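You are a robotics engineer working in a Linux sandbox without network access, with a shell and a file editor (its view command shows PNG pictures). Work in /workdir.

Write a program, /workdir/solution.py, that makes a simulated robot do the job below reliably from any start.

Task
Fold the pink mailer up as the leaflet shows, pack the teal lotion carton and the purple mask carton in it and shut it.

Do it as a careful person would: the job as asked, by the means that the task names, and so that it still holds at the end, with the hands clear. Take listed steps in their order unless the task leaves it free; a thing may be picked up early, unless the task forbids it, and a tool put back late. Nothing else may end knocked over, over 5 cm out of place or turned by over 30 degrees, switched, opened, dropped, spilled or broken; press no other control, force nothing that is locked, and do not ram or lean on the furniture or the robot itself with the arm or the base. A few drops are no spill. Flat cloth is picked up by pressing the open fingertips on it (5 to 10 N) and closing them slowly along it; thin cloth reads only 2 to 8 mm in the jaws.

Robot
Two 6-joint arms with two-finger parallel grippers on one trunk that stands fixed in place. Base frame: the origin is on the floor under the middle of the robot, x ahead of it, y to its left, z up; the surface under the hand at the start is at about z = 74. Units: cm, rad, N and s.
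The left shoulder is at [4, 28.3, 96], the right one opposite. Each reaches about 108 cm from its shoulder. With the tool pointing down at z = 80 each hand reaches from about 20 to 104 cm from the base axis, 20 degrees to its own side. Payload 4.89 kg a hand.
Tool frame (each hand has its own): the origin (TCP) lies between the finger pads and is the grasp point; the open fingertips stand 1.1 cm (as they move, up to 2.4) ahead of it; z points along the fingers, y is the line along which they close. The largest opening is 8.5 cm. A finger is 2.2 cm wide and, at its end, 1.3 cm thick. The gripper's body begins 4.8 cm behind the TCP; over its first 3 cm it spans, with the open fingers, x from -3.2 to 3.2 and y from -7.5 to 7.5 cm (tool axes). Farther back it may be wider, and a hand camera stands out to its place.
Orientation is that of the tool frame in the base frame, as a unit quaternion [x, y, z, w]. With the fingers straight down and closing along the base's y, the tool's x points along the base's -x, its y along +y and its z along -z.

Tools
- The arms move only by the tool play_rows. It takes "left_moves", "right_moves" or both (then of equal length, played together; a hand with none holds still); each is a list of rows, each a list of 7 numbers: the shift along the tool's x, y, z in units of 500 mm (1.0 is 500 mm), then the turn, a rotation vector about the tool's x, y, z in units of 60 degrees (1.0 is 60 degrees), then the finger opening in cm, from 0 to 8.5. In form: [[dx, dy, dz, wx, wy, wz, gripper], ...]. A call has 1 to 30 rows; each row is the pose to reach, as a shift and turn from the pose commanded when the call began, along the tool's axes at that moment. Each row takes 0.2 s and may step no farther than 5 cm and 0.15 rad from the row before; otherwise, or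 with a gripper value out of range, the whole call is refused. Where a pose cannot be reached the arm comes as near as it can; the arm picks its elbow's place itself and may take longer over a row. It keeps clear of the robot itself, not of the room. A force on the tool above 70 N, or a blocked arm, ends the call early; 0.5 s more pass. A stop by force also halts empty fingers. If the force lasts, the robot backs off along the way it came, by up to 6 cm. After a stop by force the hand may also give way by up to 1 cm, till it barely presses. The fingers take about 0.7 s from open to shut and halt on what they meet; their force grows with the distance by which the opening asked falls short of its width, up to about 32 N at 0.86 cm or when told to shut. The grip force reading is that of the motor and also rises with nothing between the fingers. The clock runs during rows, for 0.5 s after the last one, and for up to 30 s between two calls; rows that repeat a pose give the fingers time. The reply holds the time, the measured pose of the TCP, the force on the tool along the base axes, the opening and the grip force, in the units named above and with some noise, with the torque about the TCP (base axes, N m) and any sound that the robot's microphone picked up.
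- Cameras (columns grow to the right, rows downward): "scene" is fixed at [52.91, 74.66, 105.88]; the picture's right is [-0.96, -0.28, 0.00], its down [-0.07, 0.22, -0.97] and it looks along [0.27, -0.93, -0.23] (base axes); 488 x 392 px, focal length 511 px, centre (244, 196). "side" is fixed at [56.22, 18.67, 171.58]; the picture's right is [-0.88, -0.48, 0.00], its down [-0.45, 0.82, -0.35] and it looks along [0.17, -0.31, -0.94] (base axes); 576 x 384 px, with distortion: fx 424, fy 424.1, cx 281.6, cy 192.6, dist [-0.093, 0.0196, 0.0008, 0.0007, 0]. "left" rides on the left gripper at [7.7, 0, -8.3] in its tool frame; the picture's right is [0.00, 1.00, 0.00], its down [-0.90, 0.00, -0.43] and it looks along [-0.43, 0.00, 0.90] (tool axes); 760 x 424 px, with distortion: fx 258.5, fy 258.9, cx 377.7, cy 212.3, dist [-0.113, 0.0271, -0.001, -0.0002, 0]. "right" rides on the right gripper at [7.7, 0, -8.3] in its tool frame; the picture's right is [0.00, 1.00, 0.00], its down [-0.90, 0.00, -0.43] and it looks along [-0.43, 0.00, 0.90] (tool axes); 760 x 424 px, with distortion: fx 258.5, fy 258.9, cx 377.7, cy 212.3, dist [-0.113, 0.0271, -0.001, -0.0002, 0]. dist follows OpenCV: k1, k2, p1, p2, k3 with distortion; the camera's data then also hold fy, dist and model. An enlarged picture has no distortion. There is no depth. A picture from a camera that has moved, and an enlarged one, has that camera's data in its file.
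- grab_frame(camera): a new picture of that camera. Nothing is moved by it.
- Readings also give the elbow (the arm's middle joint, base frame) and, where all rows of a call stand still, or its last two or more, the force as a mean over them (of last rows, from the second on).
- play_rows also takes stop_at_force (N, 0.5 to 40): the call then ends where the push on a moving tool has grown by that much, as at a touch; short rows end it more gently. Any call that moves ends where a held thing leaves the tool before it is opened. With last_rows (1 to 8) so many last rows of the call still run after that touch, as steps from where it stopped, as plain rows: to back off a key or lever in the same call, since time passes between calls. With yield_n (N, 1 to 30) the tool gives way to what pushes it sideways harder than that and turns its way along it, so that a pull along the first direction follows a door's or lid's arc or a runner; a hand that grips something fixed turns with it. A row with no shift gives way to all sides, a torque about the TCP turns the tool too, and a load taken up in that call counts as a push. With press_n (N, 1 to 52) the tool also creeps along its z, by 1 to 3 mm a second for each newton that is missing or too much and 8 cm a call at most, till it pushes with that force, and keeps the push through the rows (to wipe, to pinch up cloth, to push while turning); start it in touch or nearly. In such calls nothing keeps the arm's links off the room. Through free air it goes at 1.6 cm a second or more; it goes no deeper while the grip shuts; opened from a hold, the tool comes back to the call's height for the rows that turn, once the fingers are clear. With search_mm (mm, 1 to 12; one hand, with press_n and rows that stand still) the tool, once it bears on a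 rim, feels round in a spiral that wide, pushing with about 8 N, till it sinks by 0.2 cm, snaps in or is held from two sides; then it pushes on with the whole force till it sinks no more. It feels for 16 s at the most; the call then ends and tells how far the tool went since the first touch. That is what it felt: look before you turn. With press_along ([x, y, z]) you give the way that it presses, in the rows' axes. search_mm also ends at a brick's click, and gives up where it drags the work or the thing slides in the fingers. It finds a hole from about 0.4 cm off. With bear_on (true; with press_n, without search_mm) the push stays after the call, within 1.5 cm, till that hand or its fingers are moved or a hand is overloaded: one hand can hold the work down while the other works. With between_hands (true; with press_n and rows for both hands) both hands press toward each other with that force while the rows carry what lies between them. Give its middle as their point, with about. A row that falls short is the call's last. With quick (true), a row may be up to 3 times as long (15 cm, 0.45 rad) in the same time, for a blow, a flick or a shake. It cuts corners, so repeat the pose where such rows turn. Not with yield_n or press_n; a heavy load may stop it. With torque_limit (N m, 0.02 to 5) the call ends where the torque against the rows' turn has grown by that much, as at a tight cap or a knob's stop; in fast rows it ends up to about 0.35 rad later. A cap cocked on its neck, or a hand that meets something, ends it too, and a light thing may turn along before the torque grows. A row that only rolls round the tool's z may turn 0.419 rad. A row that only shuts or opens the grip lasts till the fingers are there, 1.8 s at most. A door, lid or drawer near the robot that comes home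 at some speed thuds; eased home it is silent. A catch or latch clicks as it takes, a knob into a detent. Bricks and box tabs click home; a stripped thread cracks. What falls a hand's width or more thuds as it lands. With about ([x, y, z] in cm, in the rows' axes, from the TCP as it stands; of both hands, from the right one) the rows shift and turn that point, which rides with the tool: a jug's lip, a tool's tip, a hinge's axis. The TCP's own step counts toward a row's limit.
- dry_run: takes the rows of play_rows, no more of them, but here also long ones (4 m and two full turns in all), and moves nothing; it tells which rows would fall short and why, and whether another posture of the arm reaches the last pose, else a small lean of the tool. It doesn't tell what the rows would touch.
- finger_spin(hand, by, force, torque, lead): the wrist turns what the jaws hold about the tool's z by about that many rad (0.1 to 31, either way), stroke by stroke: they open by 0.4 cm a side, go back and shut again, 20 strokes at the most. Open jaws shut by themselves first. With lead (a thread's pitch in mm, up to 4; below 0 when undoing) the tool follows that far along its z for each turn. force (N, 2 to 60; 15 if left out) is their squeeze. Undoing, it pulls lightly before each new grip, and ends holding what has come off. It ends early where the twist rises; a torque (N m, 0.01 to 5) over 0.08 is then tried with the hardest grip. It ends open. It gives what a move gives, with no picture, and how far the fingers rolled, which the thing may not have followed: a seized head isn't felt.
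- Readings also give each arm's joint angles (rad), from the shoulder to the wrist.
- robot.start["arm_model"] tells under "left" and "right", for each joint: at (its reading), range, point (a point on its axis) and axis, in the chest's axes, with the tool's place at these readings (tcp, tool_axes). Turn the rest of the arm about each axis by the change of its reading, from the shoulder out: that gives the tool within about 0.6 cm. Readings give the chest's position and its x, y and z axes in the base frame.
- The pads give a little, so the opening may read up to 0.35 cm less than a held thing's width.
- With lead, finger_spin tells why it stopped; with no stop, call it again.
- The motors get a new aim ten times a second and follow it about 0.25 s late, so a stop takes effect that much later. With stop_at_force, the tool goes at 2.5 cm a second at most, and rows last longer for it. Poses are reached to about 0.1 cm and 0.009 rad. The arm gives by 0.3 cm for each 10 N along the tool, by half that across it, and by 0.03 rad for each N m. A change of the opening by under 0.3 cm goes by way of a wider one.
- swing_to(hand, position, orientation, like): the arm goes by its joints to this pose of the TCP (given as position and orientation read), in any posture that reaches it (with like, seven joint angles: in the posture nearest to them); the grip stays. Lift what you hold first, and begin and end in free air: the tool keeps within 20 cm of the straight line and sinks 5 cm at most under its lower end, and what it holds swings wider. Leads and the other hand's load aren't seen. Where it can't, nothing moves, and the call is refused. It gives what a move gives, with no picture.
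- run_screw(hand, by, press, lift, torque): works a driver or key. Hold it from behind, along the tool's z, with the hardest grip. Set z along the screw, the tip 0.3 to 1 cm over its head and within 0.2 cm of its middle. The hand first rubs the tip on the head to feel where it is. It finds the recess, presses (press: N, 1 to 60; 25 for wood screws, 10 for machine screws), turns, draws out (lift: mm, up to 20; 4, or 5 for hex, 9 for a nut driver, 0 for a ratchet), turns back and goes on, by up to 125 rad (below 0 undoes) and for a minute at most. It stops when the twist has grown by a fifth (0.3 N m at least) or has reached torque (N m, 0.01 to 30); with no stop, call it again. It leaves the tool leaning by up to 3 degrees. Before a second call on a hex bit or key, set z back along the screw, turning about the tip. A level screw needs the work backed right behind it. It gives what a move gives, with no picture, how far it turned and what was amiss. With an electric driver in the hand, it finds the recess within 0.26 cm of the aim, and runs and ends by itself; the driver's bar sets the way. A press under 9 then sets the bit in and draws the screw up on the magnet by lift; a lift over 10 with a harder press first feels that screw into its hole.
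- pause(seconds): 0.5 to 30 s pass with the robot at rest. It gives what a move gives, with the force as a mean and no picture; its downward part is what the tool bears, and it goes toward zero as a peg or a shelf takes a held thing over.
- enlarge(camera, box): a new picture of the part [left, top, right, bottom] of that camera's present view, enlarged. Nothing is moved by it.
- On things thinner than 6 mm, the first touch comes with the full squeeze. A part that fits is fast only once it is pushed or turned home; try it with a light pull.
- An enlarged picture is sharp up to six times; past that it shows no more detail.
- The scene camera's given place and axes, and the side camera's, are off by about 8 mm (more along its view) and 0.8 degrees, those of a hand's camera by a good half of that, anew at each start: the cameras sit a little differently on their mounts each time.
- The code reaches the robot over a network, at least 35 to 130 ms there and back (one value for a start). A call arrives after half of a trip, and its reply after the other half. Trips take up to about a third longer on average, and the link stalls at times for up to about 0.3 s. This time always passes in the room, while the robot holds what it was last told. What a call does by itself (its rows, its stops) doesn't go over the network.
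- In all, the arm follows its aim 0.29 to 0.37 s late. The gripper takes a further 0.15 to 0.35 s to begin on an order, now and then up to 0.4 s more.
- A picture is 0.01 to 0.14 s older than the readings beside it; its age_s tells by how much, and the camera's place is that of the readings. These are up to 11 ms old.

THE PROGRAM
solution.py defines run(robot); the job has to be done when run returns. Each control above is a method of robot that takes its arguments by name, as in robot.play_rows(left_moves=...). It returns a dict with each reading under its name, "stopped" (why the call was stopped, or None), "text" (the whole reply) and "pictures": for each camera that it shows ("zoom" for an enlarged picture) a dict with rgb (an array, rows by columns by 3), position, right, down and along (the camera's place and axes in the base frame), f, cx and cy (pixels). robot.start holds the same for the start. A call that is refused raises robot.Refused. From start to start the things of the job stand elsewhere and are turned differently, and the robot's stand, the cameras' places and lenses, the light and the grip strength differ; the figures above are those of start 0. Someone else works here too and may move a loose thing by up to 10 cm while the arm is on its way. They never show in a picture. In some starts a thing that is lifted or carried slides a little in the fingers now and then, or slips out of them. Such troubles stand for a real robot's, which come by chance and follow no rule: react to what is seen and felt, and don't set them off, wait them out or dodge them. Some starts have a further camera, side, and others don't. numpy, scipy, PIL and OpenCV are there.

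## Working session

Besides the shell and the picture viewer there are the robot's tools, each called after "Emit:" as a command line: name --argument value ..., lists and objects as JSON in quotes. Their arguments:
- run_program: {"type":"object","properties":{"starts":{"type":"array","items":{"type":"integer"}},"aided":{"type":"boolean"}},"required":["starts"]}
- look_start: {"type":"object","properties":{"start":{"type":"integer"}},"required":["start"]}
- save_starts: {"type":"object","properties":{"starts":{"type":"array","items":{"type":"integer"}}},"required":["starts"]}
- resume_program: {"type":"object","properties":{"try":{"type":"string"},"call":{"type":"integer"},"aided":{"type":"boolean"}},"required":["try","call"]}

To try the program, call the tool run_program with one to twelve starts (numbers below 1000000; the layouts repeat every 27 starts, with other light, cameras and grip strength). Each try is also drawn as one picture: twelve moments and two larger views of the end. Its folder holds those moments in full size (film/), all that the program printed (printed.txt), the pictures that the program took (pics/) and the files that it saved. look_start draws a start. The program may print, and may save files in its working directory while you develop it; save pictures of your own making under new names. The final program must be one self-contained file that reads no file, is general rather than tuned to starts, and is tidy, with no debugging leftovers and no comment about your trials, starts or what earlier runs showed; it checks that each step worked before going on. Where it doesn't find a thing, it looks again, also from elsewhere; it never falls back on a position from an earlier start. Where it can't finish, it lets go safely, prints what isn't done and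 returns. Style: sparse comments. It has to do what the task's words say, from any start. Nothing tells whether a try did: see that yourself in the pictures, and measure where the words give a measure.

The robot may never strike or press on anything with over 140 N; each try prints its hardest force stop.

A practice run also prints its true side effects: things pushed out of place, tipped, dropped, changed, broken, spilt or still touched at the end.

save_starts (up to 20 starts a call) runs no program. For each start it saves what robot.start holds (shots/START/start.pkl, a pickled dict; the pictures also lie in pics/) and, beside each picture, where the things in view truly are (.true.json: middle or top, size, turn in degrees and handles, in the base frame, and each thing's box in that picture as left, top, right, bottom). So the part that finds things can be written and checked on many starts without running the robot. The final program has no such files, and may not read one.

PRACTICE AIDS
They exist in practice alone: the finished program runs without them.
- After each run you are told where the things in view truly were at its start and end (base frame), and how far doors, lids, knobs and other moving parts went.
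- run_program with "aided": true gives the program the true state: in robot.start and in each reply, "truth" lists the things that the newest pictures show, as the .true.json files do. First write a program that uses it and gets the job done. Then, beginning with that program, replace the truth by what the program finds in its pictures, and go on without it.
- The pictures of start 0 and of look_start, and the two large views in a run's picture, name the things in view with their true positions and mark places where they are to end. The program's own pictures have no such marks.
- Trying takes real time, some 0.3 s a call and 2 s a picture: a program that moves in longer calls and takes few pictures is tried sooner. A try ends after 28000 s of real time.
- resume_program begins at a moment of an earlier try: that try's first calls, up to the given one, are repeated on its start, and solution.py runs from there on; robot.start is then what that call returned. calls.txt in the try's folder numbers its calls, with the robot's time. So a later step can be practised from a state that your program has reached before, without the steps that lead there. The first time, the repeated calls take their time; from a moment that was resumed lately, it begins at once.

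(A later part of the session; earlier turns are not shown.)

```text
truly, parts that move: pink mailer front wall turns from 90 (shut) to 0 (open) degrees: 0 at the start, 0 to 101 on the way, 96.1 at the end; pink mailer left front ear turns from 90 (shut) to 0 (open) degrees: -0 at the start, -0.2 to -0 on the way, -0.1 at the end; pink mailer right front ear turns from 90 (shut) to 0 (open) degrees: 0.2 at the start, 0.2 to 0.5 on the way, 0.2 at the end; pink mailer right inner wall turns from 90 (shut) to 0 (open) degrees: 0.1 at the start, -0.1 to 0.1 on the way, 0.1 at the end; pink mailer right wall top turns from 90 (shut) to 0 (open) degrees: 0.2 at the start, -0.2 to 0.2 on the way, -0 at the end; pink mailer left outer wall turns from 90 (shut) to 0 (open) degrees: -0.6 at the start, -1.3 to 0.4 on the way, 0 at the end; pink mailer right outer wall turns from 90 (shut) to 0 (open) degrees: -0.2 at the start, -0.8 to 2 on the way, 1.1 at the end; pink mailer left wall top turns from 90 (shut) to 0 (open) degrees: 0.2 at the start, -0.5 to 0.9 on the way, -0.1 at the end
call limit

start 71: the program crashed; ended at 1153 s after 587 calls; force stops 1, the hardest at 70 N; side effects: care ampoules is still touched; picture: runs/068_start71/film.png
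truly, at the start (base frame, cm): pink mailer middle [79.0, 14.4, 74.3], turned -81.0 degrees; teal lotion carton middle [70.0, 39.8, 74.9], turned -93.0 degrees; pink mailer inside top [79.4, 14.5, 74.4], turned -81.0 degrees; purple mask carton middle [67.3, -12.7, 74.9], turned -46.0 degrees; teal colour bowl middle [70.3, -38.0, 76.6], turned 20.0 degrees; pink mailer right front ear middle [72.6, 2.5, 74.2], turned to 0.1 degrees (shut 90.0, open 0.0); pink mailer right inner wall middle [81.8, -4.0, 74.2], turned to -0.0 degrees (shut 90.0, open 0.0); pink mailer right wall top middle [81.3, -0.7, 74.2], turned to -0.0 degrees (shut 90.0, open 0.0); pink mailer left front ear middle [69.4, 23.8, 74.2], turned to -0.0 degrees (shut 90.0, open 0.0); pink mailer right outer wall middle [80.8, 2.6, 74.2], turned to -0.0 degrees (shut 90.0, open 0.0); pink mailer front wall middle [70.9, 13.1, 74.2], turned to 0.0 degrees (shut 90.0, open 0.0); pink mailer left inner wall middle [76.1, 32.8, 74.3], turned to -0.0 degrees (shut 90.0, open 0.0); pink mailer left wall top middle [76.6, 29.5, 74.3], turned to -0.1 degrees (shut 90.0, open 0.0); pink mailer left outer wall middle [77.1, 26.2, 74.3], turned to -0.4 degrees (shut 90.0, open 0.0)
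truly, at the end (base frame, cm): pink mailer middle [67.2, 7.4, 74.2], turned -90.0 degrees; teal lotion carton middle [67.7, 7.8, 82.0], turned 180.0 degrees; pink mailer inside top [67.6, 7.4, 74.3], turned -90.0 degrees; purple mask carton middle [77.9, -26.0, 74.9], turned 0.0 degrees; pink mailer lid middle [72.8, 7.4, 85.2], turned to 0.9 degrees (shut 90.0, open 0.0); pink mailer back wall middle [72.5, 7.4, 77.2], turned to 87.2 degrees (shut 90.0, open 0.0); pink mailer front wall middle [61.9, 7.5, 77.2], turned to 86.7 degrees (shut 90.0, open 0.0); pink mailer left wall top middle [67.2, 16.0, 80.2], turned to 94.6 degrees (shut 90.0, open 0.0); pink mailer right wall top middle [67.1, -1.1, 80.2], turned to 94.9 degrees (shut 90.0, open 0.0); pink mailer left inner wall middle [67.2, 15.6, 77.2], turned to 84.7 degrees (shut 90.0, open 0.0); pink mailer tuck flap middle [73.0, 7.4, 92.9], turned to 0.4 degrees (shut 90.0, open 0.0); pink mailer left outer wall middle [67.2, 16.3, 77.2], turned to 89.5 degrees (shut 90.0, open 0.0); pink mailer right inner wall middle [67.1, -0.7, 77.2], turned to 84.5 degrees (shut 90.0, open 0.0); pink mailer left back ear middle [70.3, 15.9, 77.2], turned to 89.4 degrees (shut 90.0, open 0.0); pink mailer left front ear middle [64.2, 16.0, 77.2], turned to 89.4 degrees (shut 90.0, open 0.0); pink mailer left lid wing middle [72.8, 17.3, 85.2], turned to 0.9 degrees (shut 90.0, open 0.0)
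truly, parts that move: pink mailer right front ear turns from 90 (shut) to 0 (open) degrees: 0.1 at the start, -29.4 to 159.2 on the way, 89.4 at the end; pink mailer right inner wall turns from 90 (shut) to 0 (open) degrees: -0 at the start, -0 to 106.2 on the way, 84.5 at the end; pink mailer right wall top turns from 90 (shut) to 0 (open) degrees: -0 at the start, -0.2 to 98.6 on the way, 94.9 at the end; pink mailer left front ear turns from 90 (shut) to 0 (open) degrees: -0 at the start, -29.4 to 155.4 on the way, 89.4 at the end; pink mailer right outer wall turns from 90 (shut) to 0 (open) degrees: -0 at the start, -1.1 to 90.4 on the way, 89.5 at the end; pink mailer front wall turns from 90 (shut) to 0 (open) degrees: 0 at the start, 0 to 149 on the way, 86.7 at the end; pink mailer left inner wall turns from 90 (shut) to 0 (open) degrees: -0 at the start, -0 to 109.6 on the way, 84.7 at the end; pink mailer left wall top turns from 90 (shut) to 0 (open) degrees: -0.1 at the start, -0.2 to 99.1 on the way, 94.6 at the end
call limit

start 76: the program crashed; ended at 1157 s after 571 calls; force stops 2, the hardest at 74 N; side effects: care box lid is still touched; care box left side is still touched; care box left roll is still touched; picture: runs/068_start76/film.png
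truly, at the start (base frame, cm): pink mailer middle [75.6, 1.1, 74.3], turned -69.0 degrees; teal lotion carton middle [72.1, 31.4, 74.9], turned 124.0 degrees; pink mailer inside top [76.0, 1.3, 74.4], turned -69.0 degrees; purple mask carton middle [84.4, -27.0, 74.9], turned 89.0 degrees; clamp bar middle [73.0, 44.8, 75.4], turned 0.0 degrees; clamp bar middle [73.0, 49.0, 75.4], turned 0.0 degrees; pink mailer left inner wall middle [69.1, 18.5, 74.2], turned to -0.0 degrees (shut 90.0, open 0.0); bar rest middle [73.0, 49.0, 74.5], turned 0.0 degrees; pink mailer left wall top middle [70.2, 15.5, 74.2], turned to 0.0 degrees (shut 90.0, open 0.0); clamp bar middle [73.0, 53.2, 75.4], turned 0.0 degrees; pink mailer left back ear middle [79.4, 14.0, 74.2], turned to 0.9 degrees (shut 90.0, open 0.0); pink mailer left outer wall middle [71.4, 12.3, 74.2], turned to 0.7 degrees (shut 90.0, open 0.0); teal colour bowl middle [65.3, -53.0, 76.6], turned 20.0 degrees; pink mailer left lid wing middle [87.3, 16.1, 74.2], turned to -0.0 degrees (shut 90.0, open 0.0); pink mailer right front ear middle [71.8, -11.7, 74.4], turned to -0.0 degrees (shut 90.0, open 0.0); pink mailer left front ear middle [64.3, 8.4, 74.2], turned to 0.7 degrees (shut 90.0, open 0.0)
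truly, at the end (base frame, cm): pink mailer middle [63.2, -0.2, 74.1], turned -92.0 degrees; teal lotion carton middle [63.6, -0.2, 75.2], turned 179.0 degrees; pink mailer inside top [63.6, -0.2, 74.3], turned -92.0 degrees; purple mask carton middle [63.6, 0.0, 77.0], turned 89.0 degrees; pink mailer left wall top middle [63.5, 8.2, 80.2], turned to 90.1 degrees (shut 90.0, open 0.0); pink mailer front wall middle [57.8, 0.0, 77.1], turned to 84.0 degrees (shut 90.0, open 0.0); pink mailer tuck flap middle [58.3, 0.0, 77.1], turned to 88.0 degrees (shut 90.0, open 0.0); pink mailer left outer wall middle [63.5, 8.6, 77.2], turned to 90.4 degrees (shut 90.0, open 0.0); pink mailer left lid wing middle [63.6, 7.1, 77.8], turned to 100.8 degrees (shut 90.0, open 0.0); pink mailer left inner wall middle [63.5, 7.9, 77.3], turned to 89.2 degrees (shut 90.0, open 0.0); pink mailer left front ear middle [60.3, 8.4, 77.3], turned to 90.0 degrees (shut 90.0, open 0.0); pink mailer lid middle [63.2, -0.2, 80.0], turned to 91.4 degrees (shut 90.0, open 0.0); pink mailer left back ear middle [66.3, 8.2, 77.0], turned to 90.0 degrees (shut 90.0, open 0.0); pink mailer right front ear middle [59.7, -8.6, 77.3], turned to 89.4 degrees (shut 90.0, open 0.0); pink mailer right lid wing middle [63.1, -7.5, 77.8], turned to 100.3 degrees (shut 90.0, open 0.0); pink mailer right wall top middle [62.9, -8.7, 80.2], turned to 92.4 degrees (shut 90.0, open 0.0)
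truly, parts that move: pink mailer left inner wall turns from 90 (shut) to 0 (open) degrees: -0 at the start, -0 to 100 on the way, 89.2 at the end; pink mailer left wall top turns from 90 (shut) to 0 (open) degrees: 0 at the start, -0.7 to 97.6 on the way, 90.1 at the end; pink mailer left back ear turns from 90 (shut) to 0 (open) degrees: 0.9 at the start, -29.6 to 159.2 on the way, 90 at the end; pink mailer left outer wall turns from 90 (shut) to 0 (open) degrees: 0.7 at the start, -0.7 to 90.6 on the way, 90.4 at the end; pink mailer left lid wing turns from 90 (shut) to 0 (open) degrees: -0 at the start, -0 to 172 on the way, 100.8 at the end; pink mailer right front ear turns from 90 (shut) to 0 (open) degrees: -0 at the start, -54.5 to 155.5 on the way, 89.4 at the end; pink mailer left front ear turns from 90 (shut) to 0 (open) degrees: 0.7 at the start, -54.5 to 151.3 on the way, 90 at the end; pink mailer front wall turns from 90 (shut) to 0 (open) degrees: -0 at the start, -0 to 155.5 on the way, 84 at the end
call limit

start 77: the program ran to its end; ended at 1047 s after 478 calls; force stops 0; side effects: none; picture: runs/068_start77/film.png
truly, at the start (base frame, cm): pink mailer middle [80.5, 20.5, 74.3], turned -137.0 degrees; teal lotion carton middle [70.3, 46.1, 74.9], turned 68.0 degrees; pink mailer inside top [80.8, 20.3, 74.5], turned -137.0 degrees; purple mask carton middle [67.7, -4.5, 74.9], turned -128.0 degrees; pink mailer right front ear middle [67.1, 19.2, 74.2], turned to 1.1 degrees (shut 90.0, open 0.0); pink mailer front wall middle [75.0, 26.6, 74.3], turned to 0.0 degrees (shut 90.0, open 0.0); pink mailer right inner wall middle [66.8, 8.0, 74.2], turned to 0.1 degrees (shut 90.0, open 0.0); clamp bar middle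 [73.0, 54.8, 75.4], turned 0.0 degrees; pink mailer right wall top middle [69.2, 10.2, 74.1], turned to 0.1 degrees (shut 90.0, open 0.0); pink mailer left front ear middle [82.9, 33.8, 74.5], turned to -0.0 degrees (shut 90.0, open 0.0); clamp bar middle [73.0, 59.0, 75.4], turned 0.0 degrees; bar rest middle [73.0, 59.0, 74.5], turned 0.0 degrees; pink mailer right outer wall middle [71.7, 12.5, 74.1], turned to 1.0 degrees (shut 90.0, open 0.0); pink mailer right back ear middle [78.0, 7.3, 74.2], turned to 1.2 degrees (shut 90.0, open 0.0); clamp bar middle [73.0, 63.2, 75.4], turned 0.0 degrees
truly, at the end (base frame, cm): pink mailer middle [63.1, 3.1, 74.1], turned -90.0 degrees; teal lotion carton middle [63.5, 3.6, 75.2], turned 0.0 degrees; pink mailer inside top [63.5, 3.1, 74.3], turned -90.0 degrees; purple mask carton middle [62.9, 2.7, 77.0], turned -89.0 degrees; pink mailer left wall top middle [63.1, 11.6, 80.2], turned to 92.5 degrees (shut 90.0, open 0.0); pink mailer right wall top middle [63.1, -5.4, 80.2], turned to 94.3 degrees (shut 90.0, open 0.0); pink mailer left front ear middle [60.2, 11.6, 77.1], turned to 89.4 degrees (shut 90.0, open 0.0); pink mailer left outer wall middle [63.1, 11.9, 77.2], turned to 89.6 degrees (shut 90.0, open 0.0); pink mailer left inner wall middle [63.1, 11.2, 77.3], turned to 86.8 degrees (shut 90.0, open 0.0); pink mailer right front ear middle [60.2, -5.4, 77.1], turned to 89.4 degrees (shut 90.0, open 0.0); pink mailer left lid wing middle [63.3, 10.5, 77.8], turned to 96.5 degrees (shut 90.0, open 0.0); pink mailer right outer wall middle [63.1, -5.8, 77.2], turned to 89.6 degrees (shut 90.0, open 0.0); pink mailer right inner wall middle [63.1, -5.1, 77.2], turned to 85.1 degrees (shut 90.0, open 0.0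); pink mailer left back ear middle [66.0, 11.6, 77.0], turned to 89.5 degrees (shut 90.0, open 0.0); pink mailer right lid wing middle [63.3, -4.4, 77.8], turned to 96.7 degrees (shut 90.0, open 0.0); pink mailer right back ear middle [65.9, -5.4, 77.0], turned to 89.5 degrees (shut 90.0, open 0.0)
truly, parts that move: pink mailer right front ear turns from 90 (shut) to 0 (open) degrees: 1.1 at the start, -41.3 to 154.3 on the way, 89.4 at the end; pink mailer front wall turns from 90 (shut) to 0 (open) degrees: 0 at the start, 0 to 152 on the way, 89.8 at the end; pink mailer right inner wall turns from 90 (shut) to 0 (open) degrees: 0.1 at the start, 0 to 99.2 on the way, 85.1 at the end; pink mailer right wall top turns from 90 (shut) to 0 (open) degrees: 0.1 at the start, -0.2 to 98.4 on the way, 94.3 at the end; pink mailer left front ear turns from 90 (shut) to 0 (open) degrees: -0 at the start, -41.3 to 157 on the way, 89.4 at the end; pink mailer right outer wall turns from 90 (shut) to 0 (open) degrees: 1 at the start, -15.1 to 90.4 on the way, 89.6 at the end; pink mailer right back ear turns from 90 (shut) to 0 (open) degrees: 1.2 at the start, -39.5 to 154.9 on the way, 89.5 at the end; pink mailer back wall turns from 90 (shut) to 0 (open) degrees: -0 at the start, -1.3 to 151.3 on the way, 90.7 at the end
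move the purple mask carton aside: a move was stopped: stopped in row 9 (right hand): the held thing left the tool; the commanded pose is now the measured one
The mailer is folded, packed and shut.

start 58: the program ran to its end; ended at 439 s after 238 calls; force stops 0; side effects: none; picture: runs/068_start58/film.png
truly, at the start (base frame, cm): pink mailer middle [73.4, -2.7, 74.2], turned -25.0 degrees; teal lotion carton middle [73.1, 35.2, 74.9], turned -97.0 degrees; pink mailer inside top [73.6, -2.4, 74.4], turned -25.0 degrees; purple mask carton middle [79.9, -31.2, 74.9], turned 82.0 degrees; clamp bar middle [73.0, 44.8, 75.4], turned 0.0 degrees; pink mailer left lid wing middle [71.4, 16.2, 74.3], turned to -0.0 degrees (shut 90.0, open 0.0); clamp bar middle [73.0, 49.0, 75.4], turned 0.0 degrees; bar rest middle [73.0, 49.0, 74.5], turned 0.0 degrees; clamp bar middle [73.0, 53.2, 75.4], turned 0.0 degrees; pink mailer left back ear middle [67.2, 9.2, 74.3], turned to -0.0 degrees (shut 90.0, open 0.0); pink mailer tuck flap middle [83.7, 18.9, 74.2], turned to 0.0 degrees (shut 90.0, open 0.0); pink mailer lid middle [80.4, 12.0, 74.3], turned to -0.6 degrees (shut 90.0, open 0.0); pink mailer left front ear middle [60.3, -5.4, 74.2], turned to 0.2 degrees (shut 90.0, open 0.0); pink mailer left inner wall middle [56.7, 5.2, 74.3], turned to 0.0 degrees (shut 90.0, open 0.0); pink mailer front wall middle [69.9, -10.1, 74.2], turned to 1.1 degrees (shut 90.0, open 0.0); pink mailer left wall top middle [59.6, 3.8, 74.3], turned to 0.1 degrees (shut 90.0, open 0.0)
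truly, at the end (base frame, cm): pink mailer middle [76.8, -14.8, 74.1], turned 1.0 degrees; teal lotion carton middle [73.1, 35.2, 74.9], turned -97.0 degrees; pink mailer inside top [76.8, -14.4, 74.3], turned 1.0 degrees; purple mask carton middle [73.0, -33.8, 74.9], turned 0.0 degrees; pink mailer left inner wall middle [59.7, -15.1, 76.7], turned to 55.6 degrees (shut 90.0, open 0.0); pink mailer left front ear middle [66.2, -23.0, 74.2], turned to 0.4 degrees (shut 90.0, open 0.0); pink mailer left wall top middle [61.5, -15.0, 74.2], turned to 2.7 degrees (shut 90.0, open 0.0); pink mailer left outer wall middle [64.9, -15.0, 74.2], turned to 0.0 degrees (shut 90.0, open 0.0); teal colour bowl middle [65.3, -53.0, 76.6], turned 20.0 degrees; clamp bar middle [73.0, 44.8, 75.4], turned 0.0 degrees; pink mailer left back ear middle [65.9, -6.9, 74.2], turned to 0.3 degrees (shut 90.0, open 0.0); pink mailer front wall middle [77.0, -22.9, 74.2], turned to 0.1 degrees (shut 90.0, open 0.0); clamp bar middle [73.0, 49.0, 75.4], turned 0.0 degrees; bar rest middle [73.0, 49.0, 74.5], turned 0.0 degrees; pink mailer left lid wing middle [66.6, 1.3, 74.2], turned to 0.3 degrees (shut 90.0, open 0.0); clamp bar middle [73.0, 53.2, 75.4], turned 0.0 degrees
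truly, parts that move: pink mailer left lid wing turns from 90 (shut) to 0 (open) degrees: -0 at the start, -0 to 0.4 on the way, 0.3 at the end; pink mailer left back ear turns from 90 (shut) to 0 (open) degrees: -0 at the start, -0 to 0.3 on the way, 0.3 at the end; pink mailer tuck flap turns from 90 (shut) to 0 (open) degrees: 0 at the start, 0 to 0.9 on the way, 0.5 at the end; pink mailer lid turns from 90 (shut) to 0 (open) degrees: -0.6 at the start, -0.7 to -0 on the way, 0 at the end; pink mailer left front ear turns from 90 (shut) to 0 (open) degrees: 0.2 at the start, 0.2 to 1 on the way, 0.4 at the end; pink mailer left inner wall turns from 90 (shut) to 0 (open) degrees: 0 at the start, 0 to 98.7 on the way, 55.6 at the end; pink mailer front wall turns from 90 (shut) to 0 (open) degrees: 1.1 at the start, 0.1 to 1.2 on the way, 0.1 at the end; pink mailer left wall top turns from 90 (shut) to 0 (open) degrees: 0.1 at the start, 0 to 11.4 on the way, 2.7 at the end
Stopped: the blank is stuck fast in the leaflet's stand. Not done: fold the back wall up, fold the front wall up, fold the right ears in, fold the left ears in, lock the left side wall, lock the right side wall, pack the teal lotion carton, pack the purple mask carton, fold the right wing in, fold the left wing in, shut the lid.

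start 72: the program ran to its end; ended at 1110 s after 540 calls; force stops 0; side effects: lay leaflet was pushed out of place; picture: runs/068_start72/film.png
truly, at the start (base frame, cm): pink mailer middle [79.7, -14.8, 74.3], turned -17.0 degrees; teal lotion carton middle [72.8, 18.6, 74.9], turned -29.0 degrees; pink mailer inside top [79.8, -14.4, 74.4], turned -17.0 degrees; purple mask carton middle [70.1, -33.6, 74.9], turned -5.0 degrees; teal colour bowl middle [65.3, -48.0, 76.6], turned 20.0 degrees; pink mailer left lid wing middle [75.0, 3.6, 74.5], turned to -0.0 degrees (shut 90.0, open 0.0); pink mailer left front ear middle [67.1, -19.4, 74.2], turned to 0.0 degrees (shut 90.0, open 0.0); pink mailer left back ear middle [71.8, -4.0, 74.4], turned to -0.0 degrees (shut 90.0, open 0.0); pink mailer left inner wall middle [61.9, -9.4, 74.3], turned to -0.0 degrees (shut 90.0, open 0.0); pink mailer tuck flap middle [86.7, 8.1, 74.5], turned to -0.0 degrees (shut 90.0, open 0.0); pink mailer left wall top middle [65.1, -10.4, 74.3], turned to -0.0 degrees (shut 90.0, open 0.0); pink mailer lid middle [84.4, 0.7, 74.5], turned to -0.0 degrees (shut 90.0, open 0.0); pink mailer front wall middle [77.3, -22.6, 74.2], turned to 0.6 degrees (shut 90.0, open 0.0); pink colour bowl middle [82.3, -49.0, 76.6], turned -20.0 degrees; pink mailer left outer wall middle [68.3, -11.3, 74.3], turned to -0.0 degrees (shut 90.0, open 0.0); pink mailer back wall middle [82.1, -6.9, 74.4], turned to -0.4 degrees (shut 90.0, open 0.0)
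truly, at the end (base frame, cm): pink mailer middle [67.0, -23.9, 74.2], turned -49.0 degrees; teal lotion carton middle [72.8, 18.6, 74.9], turned -29.0 degrees; pink mailer inside top [67.3, -23.6, 74.3], turned -49.0 degrees; purple mask carton middle [64.7, -40.6, 74.9], turned -41.0 degrees; pink mailer left front ear middle [53.9, -21.0, 74.2], turned to 0.3 degrees (shut 90.0, open 0.0); pink mailer front wall middle [60.8, -29.2, 74.2], turned to -0.5 degrees (shut 90.0, open 0.0); pink mailer left inner wall middle [55.8, -10.9, 76.7], turned to 55.7 degrees (shut 90.0, open 0.0); pink mailer left outer wall middle [59.2, -14.9, 74.2], turned to 0.0 degrees (shut 90.0, open 0.0); pink mailer left wall top middle [57.0, -12.3, 74.2], turned to 2.0 degrees (shut 90.0, open 0.0); pink mailer right front ear middle [68.0, -37.3, 74.2], turned to -0.4 degrees (shut 90.0, open 0.0); teal colour bowl middle [65.3, -48.0, 76.6], turned 20.0 degrees; pink mailer left back ear middle [66.1, -10.5, 74.2], turned to 0.1 degrees (shut 90.0, open 0.0); pink mailer right outer wall middle [74.8, -32.9, 74.2], turned to 0.5 degrees (shut 90.0, open 0.0); pink mailer back wall middle [73.2, -18.5, 74.2], turned to 0.5 degrees (shut 90.0, open 0.0); pink mailer right wall top middle [77.0, -35.5, 74.3], turned to 0.7 degrees (shut 90.0, open 0.0); pink mailer right back ear middle [80.1, -26.8, 74.2], turned to 0.5 degrees (shut 90.0, open 0.0)
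truly, parts that move: pink mailer left lid wing turns from 90 (shut) to 0 (open) degrees: -0 at the start, -0 to 0.3 on the way, 0.2 at the end; pink mailer left front ear turns from 90 (shut) to 0 (open) degrees: 0 at the start, 0 to 0.9 on the way, 0.3 at the end; pink mailer left back ear turns from 90 (shut) to 0 (open) degrees: -0 at the start, -0 to 0.1 on the way, 0.1 at the end; pink mailer left inner wall turns from 90 (shut) to 0 (open) degrees: -0 at the start, -0 to 98.2 on the way, 55.7 at the end; pink mailer tuck flap turns from 90 (shut) to 0 (open) degrees: -0 at the start, -0 to 0.6 on the way, 0.2 at the end; pink mailer left wall top turns from 90 (shut) to 0 (open) degrees: -0 at the start, -0 to 13.2 on the way, 2 at the end; pink mailer lid turns from 90 (shut) to 0 (open) degrees: -0 at the start, -0.6 to 1.7 on the way, 0 at the end; pink mailer front wall turns from 90 (shut) to 0 (open) degrees: 0.6 at the start, -0.8 to 1.3 on the way, -0.5 at the end
put the leaflet back: a move was stopped: out of reach
put the leaflet back: a move was stopped: out of reach
put the leaflet back: a move was stopped: out of reach
Stopped: could not put the leaflet back. Not done: fold the back wall up, fold the front wall up, fold the right ears in, fold the left ears in, lock the left side wall, lock the right side wall, pack the teal lotion carton, pack the purple mask carton, fold the right wing in, fold the left wing in, shut the lid.

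start 32: the program ran to its end; ended at 771 s after 319 calls; force stops 0; side effects: none; picture: runs/068_start32/film.png
truly, at the start (base frame, cm): pink mailer middle [76.1, -19.8, 74.1], turned 76.0 degrees; teal lotion carton middle [84.9, 19.5, 74.9], turned -20.0 degrees; pink mailer inside top [75.7, -19.7, 74.3], turned 76.0 degrees; purple mask carton middle [84.9, -42.8, 74.9], turned -107.0 degrees; pink mailer left inner wall middle [71.7, -37.9, 74.1], turned to -0.0 degrees (shut 90.0, open 0.0); pink mailer left wall top middle [72.5, -34.7, 74.1], turned to -0.0 degrees (shut 90.0, open 0.0); pink mailer left back ear middle [65.7, -28.4, 74.1], turned to 0.0 degrees (shut 90.0, open 0.0); pink mailer left outer wall middle [73.3, -31.4, 74.1], turned to -0.0 degrees (shut 90.0, open 0.0); teal colour bowl middle [65.3, -58.0, 76.6], turned 20.0 degrees; pink mailer left lid wing middle [58.0, -25.6, 74.1], turned to 0.0 degrees (shut 90.0, open 0.0); pink mailer left front ear middle [81.4, -32.2, 74.1], turned to -0.0 degrees (shut 90.0, open 0.0); pink mailer right lid wing middle [62.6, -6.3, 74.1], turned to 0.0 degrees (shut 90.0, open 0.0); pink mailer back wall middle [68.1, -17.9, 74.1], turned to -0.0 degrees (shut 90.0, open 0.0); pink mailer right back ear middle [70.8, -7.5, 74.1], turned to 0.0 degrees (shut 90.0, open 0.0); pink colour bowl middle [82.3, -59.0, 76.6], turned -20.0 degrees; pink mailer right inner wall middle [80.5, -1.8, 74.1], turned to -0.0 degrees (shut 90.0, open 0.0)
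truly, at the end (base frame, cm): pink mailer middle [63.6, -1.4, 74.1], turned -85.0 degrees; teal lotion carton middle [64.0, -1.1, 75.2], turned 5.0 degrees; pink mailer inside top [64.0, -1.4, 74.3], turned -85.0 degrees; purple mask carton middle [63.6, -1.7, 77.0], turned -83.0 degrees; pink mailer left wall top middle [62.8, 7.1, 80.2], turned to 93.8 degrees (shut 90.0, open 0.0); pink mailer right wall top middle [64.3, -9.9, 80.2], turned to 94.3 degrees (shut 90.0, open 0.0); pink mailer left front ear middle [59.9, 6.8, 77.1], turned to 89.5 degrees (shut 90.0, open 0.0); pink mailer right front ear middle [61.4, -10.1, 77.1], turned to 89.4 degrees (shut 90.0, open 0.0); pink mailer left outer wall middle [62.8, 7.4, 77.2], turned to 89.6 degrees (shut 90.0, open 0.0); pink mailer left inner wall middle [62.9, 6.7, 77.2], turned to 85.5 degrees (shut 90.0, open 0.0); pink mailer left lid wing middle [63.1, 6.0, 77.8], turned to 98.7 degrees (shut 90.0, open 0.0); pink mailer right outer wall middle [64.3, -10.2, 77.2], turned to 89.6 degrees (shut 90.0, open 0.0); pink mailer right inner wall middle [64.3, -9.5, 77.2], turned to 85.0 degrees (shut 90.0, open 0.0); pink mailer right lid wing middle [64.4, -8.7, 77.8], turned to 98.2 degrees (shut 90.0, open 0.0); pink mailer left back ear middle [65.7, 7.3, 77.0], turned to 89.5 degrees (shut 90.0, open 0.0); pink mailer right back ear middle [67.1, -9.6, 77.0], turned to 89.5 degrees (shut 90.0, open 0.0)
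truly, parts that move: pink mailer left inner wall turns from 90 (shut) to 0 (open) degrees: -0 at the start, -0 to 104.1 on the way, 85.5 at the end; pink mailer left wall top turns from 90 (shut) to 0 (open) degrees: -0 at the start, -0.5 to 98.6 on the way, 93.8 at the end; pink mailer left back ear turns from 90 (shut) to 0 (open) degrees: 0 at the start, -27.8 to 149.5 on the way, 89.5 at the end; pink mailer left outer wall turns from 90 (shut) to 0 (open) degrees: -0 at the start, -0.2 to 90.4 on the way, 89.6 at the end; pink mailer left lid wing turns from 90 (shut) to 0 (open) degrees: 0 at the start, 0 to 170.2 on the way, 98.7 at the end; pink mailer left front ear turns from 90 (shut) to 0 (open) degrees: -0 at the start, -24.5 to 156.7 on the way, 89.5 at the end; pink mailer right lid wing turns from 90 (shut) to 0 (open) degrees: 0 at the start, 0 to 169.5 on the way, 98.2 at the end; pink mailer back wall turns from 90 (shut) to 0 (open) degrees: -0 at the start, -0 to 148.3 on the way, 90.8 at the end
lock the right side wall: injected
The mailer is folded, packed and shut.

start 36: the program ran to its end; ended at 849 s after 390 calls; force stops 0; side effects: none; picture: runs/068_start36/film.png
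truly, at the start (base frame, cm): pink mailer middle [70.0, 9.9, 74.1], turned -53.0 degrees; teal lotion carton middle [65.0, 31.5, 74.9], turned -19.0 degrees; pink mailer inside top [70.3, 10.2, 74.3], turned -53.0 degrees; purple mask carton middle [69.7, -20.4, 74.9], turned -178.0 degrees; pink mailer left lid wing middle [76.8, 27.7, 74.1], turned to 0.0 degrees (shut 90.0, open 0.0); pink mailer left back ear middle [69.8, 23.4, 74.1], turned to 0.0 degrees (shut 90.0, open 0.0); pink mailer left inner wall middle [58.7, 24.7, 74.1], turned to -0.0 degrees (shut 90.0, open 0.0); pink mailer right front ear middle [70.1, -3.5, 74.1], turned to -0.0 degrees (shut 90.0, open 0.0); pink mailer left wall top middle [60.7, 22.1, 74.1], turned to -0.0 degrees (shut 90.0, open 0.0); pink mailer left outer wall middle [62.7, 19.4, 74.1], turned to -0.0 degrees (shut 90.0, open 0.0); clamp bar middle [73.0, 59.8, 75.4], turned 0.0 degrees; pink mailer front wall middle [63.5, 5.0, 74.1], turned to 0.0 degrees (shut 90.0, open 0.0); pink mailer right outer wall middle [77.2, 0.5, 74.1], turned to -0.0 degrees (shut 90.0, open 0.0); pink mailer right wall top middle [79.3, -2.2, 74.1], turned to -0.0 degrees (shut 90.0, open 0.0); pink mailer right inner wall middle [81.3, -4.8, 74.1], turned to -0.0 degrees (shut 90.0, open 0.0); teal colour bowl middle [65.3, -38.0, 76.6], turned 20.0 degrees
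truly, at the end (base frame, cm): pink mailer middle [63.0, 7.2, 74.1], turned -94.0 degrees; teal lotion carton middle [63.5, 7.2, 75.2], turned -4.0 degrees; pink mailer inside top [63.4, 7.1, 74.3], turned -94.0 degrees; purple mask carton middle [62.9, 6.8, 77.0], turned -93.0 degrees; pink mailer right wall top middle [62.4, -1.3, 80.2], turned to 93.9 degrees (shut 90.0, open 0.0); pink mailer left wall top middle [63.7, 15.7, 80.2], turned to 94.2 degrees (shut 90.0, open 0.0); pink mailer left front ear middle [60.7, 15.9, 77.1], turned to 89.4 degrees (shut 90.0, open 0.0); pink mailer right front ear middle [59.5, -1.1, 77.1], turned to 89.7 degrees (shut 90.0, open 0.0); pink mailer right outer wall middle [62.4, -1.7, 77.2], turned to 89.6 degrees (shut 90.0, open 0.0); pink mailer left outer wall middle [63.7, 16.0, 77.2], turned to 89.6 degrees (shut 90.0, open 0.0); pink mailer right inner wall middle [62.4, -1.0, 77.2], turned to 85.4 degrees (shut 90.0, open 0.0); pink mailer right lid wing middle [62.6, -0.2, 77.8], turned to 99.0 degrees (shut 90.0, open 0.0); pink mailer left inner wall middle [63.6, 15.3, 77.2], turned to 85.1 degrees (shut 90.0, open 0.0); pink mailer left lid wing middle [63.7, 14.5, 77.8], turned to 97.7 degrees (shut 90.0, open 0.0); pink mailer right back ear middle [65.2, -1.5, 77.0], turned to 89.5 degrees (shut 90.0, open 0.0); pink mailer left back ear middle [66.5, 15.4, 77.0], turned to 89.5 degrees (shut 90.0, open 0.0)
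truly, parts that move: pink mailer left lid wing turns from 90 (shut) to 0 (open) degrees: 0 at the start, 0 to 168.9 on the way, 97.7 at the end; pink mailer left back ear turns from 90 (shut) to 0 (open) degrees: 0 at the start, -27.8 to 152.1 on the way, 89.5 at the end; pink mailer left inner wall turns from 90 (shut) to 0 (open) degrees: -0 at the start, -0 to 110.8 on the way, 85.1 at the end; pink mailer right front ear turns from 90 (shut) to 0 (open) degrees: -0 at the start, -26.5 to 161.6 on the way, 89.7 at the end; pink mailer left wall top turns from 90 (shut) to 0 (open) degrees: -0 at the start, -0.2 to 98.7 on the way, 94.2 at the end; pink mailer left outer wall turns from 90 (shut) to 0 (open) degrees: -0 at the start, -0.1 to 90.5 on the way, 89.6 at the end; pink mailer front wall turns from 90 (shut) to 0 (open) degrees: 0 at the start, 0 to 147.7 on the way, 89.3 at the end; pink mailer right outer wall turns from 90 (shut) to 0 (open) degrees: -0 at the start, -0.2 to 90.5 on the way, 89.6 at the end
pack the teal lotion carton: a move was stopped: stopped in row 1 (left hand): the held thing left the tool; the commanded pose is now the measured one
The mailer is folded, packed and shut.

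start 39: the program ran to its end; ended at 789 s after 346 calls; force stops 0; side effects: none; picture: runs/068_start39/film.png
truly, at the start (base frame, cm): pink mailer middle [87.4, -3.6, 74.1], turned 123.0 degrees; teal lotion carton middle [89.0, 19.2, 74.9], turned -26.0 degrees; pink mailer inside top [87.1, -3.8, 74.3], turned 123.0 degrees; purple mask carton middle [87.5, -32.3, 74.9], turned -113.0 degrees; pink mailer right inner wall middle [77.3, 12.0, 74.1], turned to -0.0 degrees (shut 90.0, open 0.0); clamp bar middle [88.0, 39.8, 75.4], turned 0.0 degrees; pink mailer right wall top middle [79.1, 9.2, 74.1], turned to -0.0 degrees (shut 90.0, open 0.0); clamp bar middle [88.0, 44.0, 75.4], turned 0.0 degrees; bar rest middle [88.0, 44.0, 74.5], turned 0.0 degrees; clamp bar middle [88.0, 48.2, 75.4], turned 0.0 degrees; pink mailer right outer wall middle [81.0, 6.4, 74.1], turned to -0.0 degrees (shut 90.0, open 0.0); teal colour bowl middle [80.3, -58.0, 76.6], turned 20.0 degrees; pink mailer right front ear middle [88.3, 9.8, 74.1], turned to -0.0 degrees (shut 90.0, open 0.0); pink mailer right back ear middle [74.8, 1.0, 74.1], turned to 0.0 degrees (shut 90.0, open 0.0); pink mailer left lid wing middle [79.2, -20.8, 74.1], turned to 0.0 degrees (shut 90.0, open 0.0); pink mailer tuck flap middle [67.4, -16.6, 74.1], turned to -0.0 degrees (shut 90.0, open 0.0)
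truly, at the end (base frame, cm): pink mailer middle [77.9, -2.0, 74.1], turned -87.0 degrees; teal lotion carton middle [78.3, -1.7, 75.2], turned 3.0 degrees; pink mailer inside top [78.3, -2.0, 74.3], turned -87.0 degrees; purple mask carton middle [77.5, -2.2, 77.0], turned -87.0 degrees; pink mailer left wall top middle [77.4, 6.5, 80.2], turned to 94.1 degrees (shut 90.0, open 0.0); pink mailer right wall top middle [78.3, -10.5, 80.2], turned to 94.2 degrees (shut 90.0, open 0.0); pink mailer right front ear middle [75.4, -10.6, 77.1], turned to 89.4 degrees (shut 90.0, open 0.0); pink mailer left front ear middle [74.5, 6.3, 77.1], turned to 89.5 degrees (shut 90.0, open 0.0); pink mailer left outer wall middle [77.4, 6.9, 77.2], turned to 89.6 degrees (shut 90.0, open 0.0); pink mailer right outer wall middle [78.4, -10.8, 77.2], turned to 89.6 degrees (shut 90.0, open 0.0); pink mailer left inner wall middle [77.4, 6.1, 77.2], turned to 85.2 degrees (shut 90.0, open 0.0); pink mailer left lid wing middle [77.6, 5.3, 77.8], turned to 99.7 degrees (shut 90.0, open 0.0); pink mailer right inner wall middle [78.3, -10.1, 77.2], turned to 85.1 degrees (shut 90.0, open 0.0); pink mailer right lid wing middle [78.4, -9.4, 77.8], turned to 97.7 degrees (shut 90.0, open 0.0); pink mailer left back ear middle [80.2, 6.7, 77.0], turned to 89.5 degrees (shut 90.0, open 0.0); pink mailer right back ear middle [81.2, -10.3, 77.0], turned to 89.5 degrees (shut 90.0, open 0.0)
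truly, parts that move: pink mailer right inner wall turns from 90 (shut) to 0 (open) degrees: -0 at the start, -0 to 103.8 on the way, 85.1 at the end; pink mailer right wall top turns from 90 (shut) to 0 (open) degrees: -0 at the start, -0.2 to 98.2 on the way, 94.2 at the end; pink mailer right outer wall turns from 90 (shut) to 0 (open) degrees: -0 at the start, -0.1 to 90.4 on the way, 89.6 at the end; pink mailer right front ear turns from 90 (shut) to 0 (open) degrees: -0 at the start, -27.8 to 157 on the way, 89.4 at the end; pink mailer right back ear turns from 90 (shut) to 0 (open) degrees: 0 at the start, -27.8 to 150.7 on the way, 89.5 at the end; pink mailer left lid wing turns from 90 (shut) to 0 (open) degrees: 0 at the start, 0 to 170.7 on the way, 99.7 at the end; pink mailer tuck flap turns from 90 (shut) to 0 (open) degrees: -0 at the start, -0.8 to 111.2 on the way, 88.2 at the end; pink mailer lid turns from 90 (shut) to 0 (open) degrees: -0 at the start, -5.7 to 91.4 on the way, 91.3 at the end
pack the teal lotion carton: the teal lotion carton is not in the fingers
The mailer is folded, packed and shut.

start 48: the program crashed; ended at 1152 s after 565 calls; force stops 12, the hardest at 70 N; side effects: care box front is still touched; care box left front ear is still touched; picture: runs/068_start48/film.png
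truly, at the start (base frame, cm): pink mailer middle [79.9, -11.4, 74.2], turned -42.0 degrees; teal lotion carton middle [74.8, 21.8, 74.9], turned 128.0 degrees; pink mailer inside top [80.2, -11.1, 74.4], turned -42.0 degrees; purple mask carton middle [84.3, -35.9, 74.9], turned 76.0 degrees; teal colour bowl middle [70.3, -53.0, 76.6], turned 20.0 degrees; pink colour bowl middle [87.3, -54.0, 76.6], turned -20.0 degrees; pink mailer left inner wall middle [66.0, 0.9, 74.2], turned to 0.1 degrees (shut 90.0, open 0.0); pink mailer left wall top middle [68.5, -1.3, 74.2], turned to 0.0 degrees (shut 90.0, open 0.0); pink mailer left outer wall middle [71.0, -3.5, 74.2], turned to 0.1 degrees (shut 90.0, open 0.0); pink mailer right front ear middle [82.6, -24.6, 74.2], turned to 0.3 degrees (shut 90.0, open 0.0); pink mailer left back ear middle [77.2, 1.7, 74.3], turned to -0.0 degrees (shut 90.0, open 0.0); pink mailer left front ear middle [66.5, -10.3, 74.2], turned to 0.2 degrees (shut 90.0, open 0.0); pink mailer front wall middle [74.5, -17.5, 74.2], turned to 0.7 degrees (shut 90.0, open 0.0); pink mailer left lid wing middle [83.3, 7.3, 74.2], turned to -0.0 degrees (shut 90.0, open 0.0); tint tray middle [72.5, -79.0, 76.6], turned -90.0 degrees; pink mailer right outer wall middle [88.8, -19.3, 74.2], turned to 0.0 degrees (shut 90.0, open 0.0)
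truly, at the end (base frame, cm): pink mailer middle [65.6, 0.0, 74.2], turned -88.0 degrees; teal lotion carton middle [75.9, 27.9, 74.9], turned -180.0 degrees; pink mailer inside top [66.0, 0.0, 74.3], turned -88.0 degrees; purple mask carton middle [79.6, -41.0, 74.9], turned -9.0 degrees; pink mailer front wall middle [60.3, -0.2, 77.2], turned to 86.6 degrees (shut 90.0, open 0.0); pink mailer left front ear middle [62.3, 7.9, 77.2], turned to 100.6 degrees (shut 90.0, open 0.0); pink mailer left back ear middle [68.5, 8.5, 77.2], turned to 90.3 degrees (shut 90.0, open 0.0); pink mailer right front ear middle [62.8, -9.1, 77.2], turned to 76.8 degrees (shut 90.0, open 0.0); pink mailer left outer wall middle [65.3, 11.9, 74.5], turned to 5.8 degrees (shut 90.0, open 0.0); pink mailer left lid wing middle [71.1, 10.1, 85.2], turned to 1.3 degrees (shut 90.0, open 0.0); pink mailer left wall top middle [65.2, 15.2, 74.8], turned to 3.1 degrees (shut 90.0, open 0.0); pink mailer left inner wall middle [65.1, 16.7, 77.6], turned to 56.9 degrees (shut 90.0, open 0.0); pink mailer right back ear middle [69.0, -8.5, 77.2], turned to 86.9 degrees (shut 90.0, open 0.0); pink mailer back wall middle [71.0, 0.1, 77.2], turned to 86.1 degrees (shut 90.0, open 0.0); pink mailer lid middle [71.4, 0.1, 85.2], turned to 1.2 degrees (shut 90.0, open 0.0); pink mailer right outer wall middle [66.0, -11.9, 74.2], turned to 0.8 degrees (shut 90.0, open 0.0)
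truly, parts that move: pink mailer left inner wall turns from 90 (shut) to 0 (open) degrees: 0.1 at the start, -0.7 to 102.5 on the way, 56.9 at the end; pink mailer left wall top turns from 90 (shut) to 0 (open) degrees: 0 at the start, -1.5 to 13.5 on the way, 3.1 at the end; pink mailer left outer wall turns from 90 (shut) to 0 (open) degrees: 0.1 at the start, -1.5 to 17.3 on the way, 5.8 at the end; pink mailer right front ear turns from 90 (shut) to 0 (open) degrees: 0.3 at the start, -27.8 to 163.9 on the way, 76.8 at the end; pink mailer left back ear turns from 90 (shut) to 0 (open) degrees: -0 at the start, -28 to 154 on the way, 90.3 at the end; pink mailer left front ear turns from 90 (shut) to 0 (open) degrees: 0.2 at the start, -27.8 to 137.9 on the way, 100.6 at the end; pink mailer front wall turns from 90 (shut) to 0 (open) degrees: 0.7 at the start, -0.1 to 148.5 on the way, 86.6 at the end; pink mailer left lid wing turns from 90 (shut) to 0 (open) degrees: -0 at the start, -0.2 to 9.8 on the way, 1.3 at the end
free the blank from the leaflet: the blank does not slide
free the blank from the leaflet: a move was stopped: out of reach
call limit
```

```bash
cd /workdir && ls runs | tail -15 && cat rl.sh && wc -l dev/*.py | tail -20
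```

```text
067_start41
067_start49
067_start6
068_start32
068_start36
068_start39
068_start48
068_start54
068_start58
068_start60
068_start67
068_start71
068_start72
068_start76
068_start77
#!/bin/bash
# rl.sh RUN starts... -> one line per strain round: slip/force per stroke
r=$1; shift; for s in "$@"; do echo == $s; python3 - runs/${r}_start$s/log.txt <<'E'
import sys,re,os
p=[]; leaf=''
for l in open(sys.argv[1]):
    l=' '.join(l.split())
    if l.startswith('PULL'): p.append(l.split()); continue
    if p and not l.startswith('#'):
        k=p if len(p)<=12 else p[:8]+p[8:-2:3]+p[-2:]
        print('    ',len(p),' '.join(f"{q[2]}/{q[3][1:].split(',')[0]}" for q in k),'|',*p[-1][3:7]); p=[]
    if l.startswith('LEAF'): leaf=re.sub(r'^LEAF (True)? ?\[.*?\] ','',l)
    elif l.startswith('NOTE held'): print(l[10:],'L',leaf)
    elif l.startswith('NOTE'): print(l[5:],leaf if 'draw' in l else '')
    elif l.startswith('PRINT'): print(l[:110])
    elif 'STOP' in l and 'as much as was asked' not in l and 'left the tool' not in l: print('  ',' '.join(l.split()[:3]),l[l.index('STOP'):][:80])
E
done
    76 dev/lib0.py
    12 dev/main.py
    18 dev/p1.py
    14 dev/s1.py
    10 dev/s2.py
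   327 dev/see.py
   320 dev/see_v53.py
   311 dev/steps.py
   311 dev/steps_old.py
     6 dev/x1.py
    24 dev/x10.py
    14 dev/x2.py
    59 dev/x3.py
    56 dev/x4.py
    65 dev/x5.py
    47 dev/x6.py
    61 dev/x7.py
    82 dev/x8.py
    98 dev/x9.py
 17483 total
```

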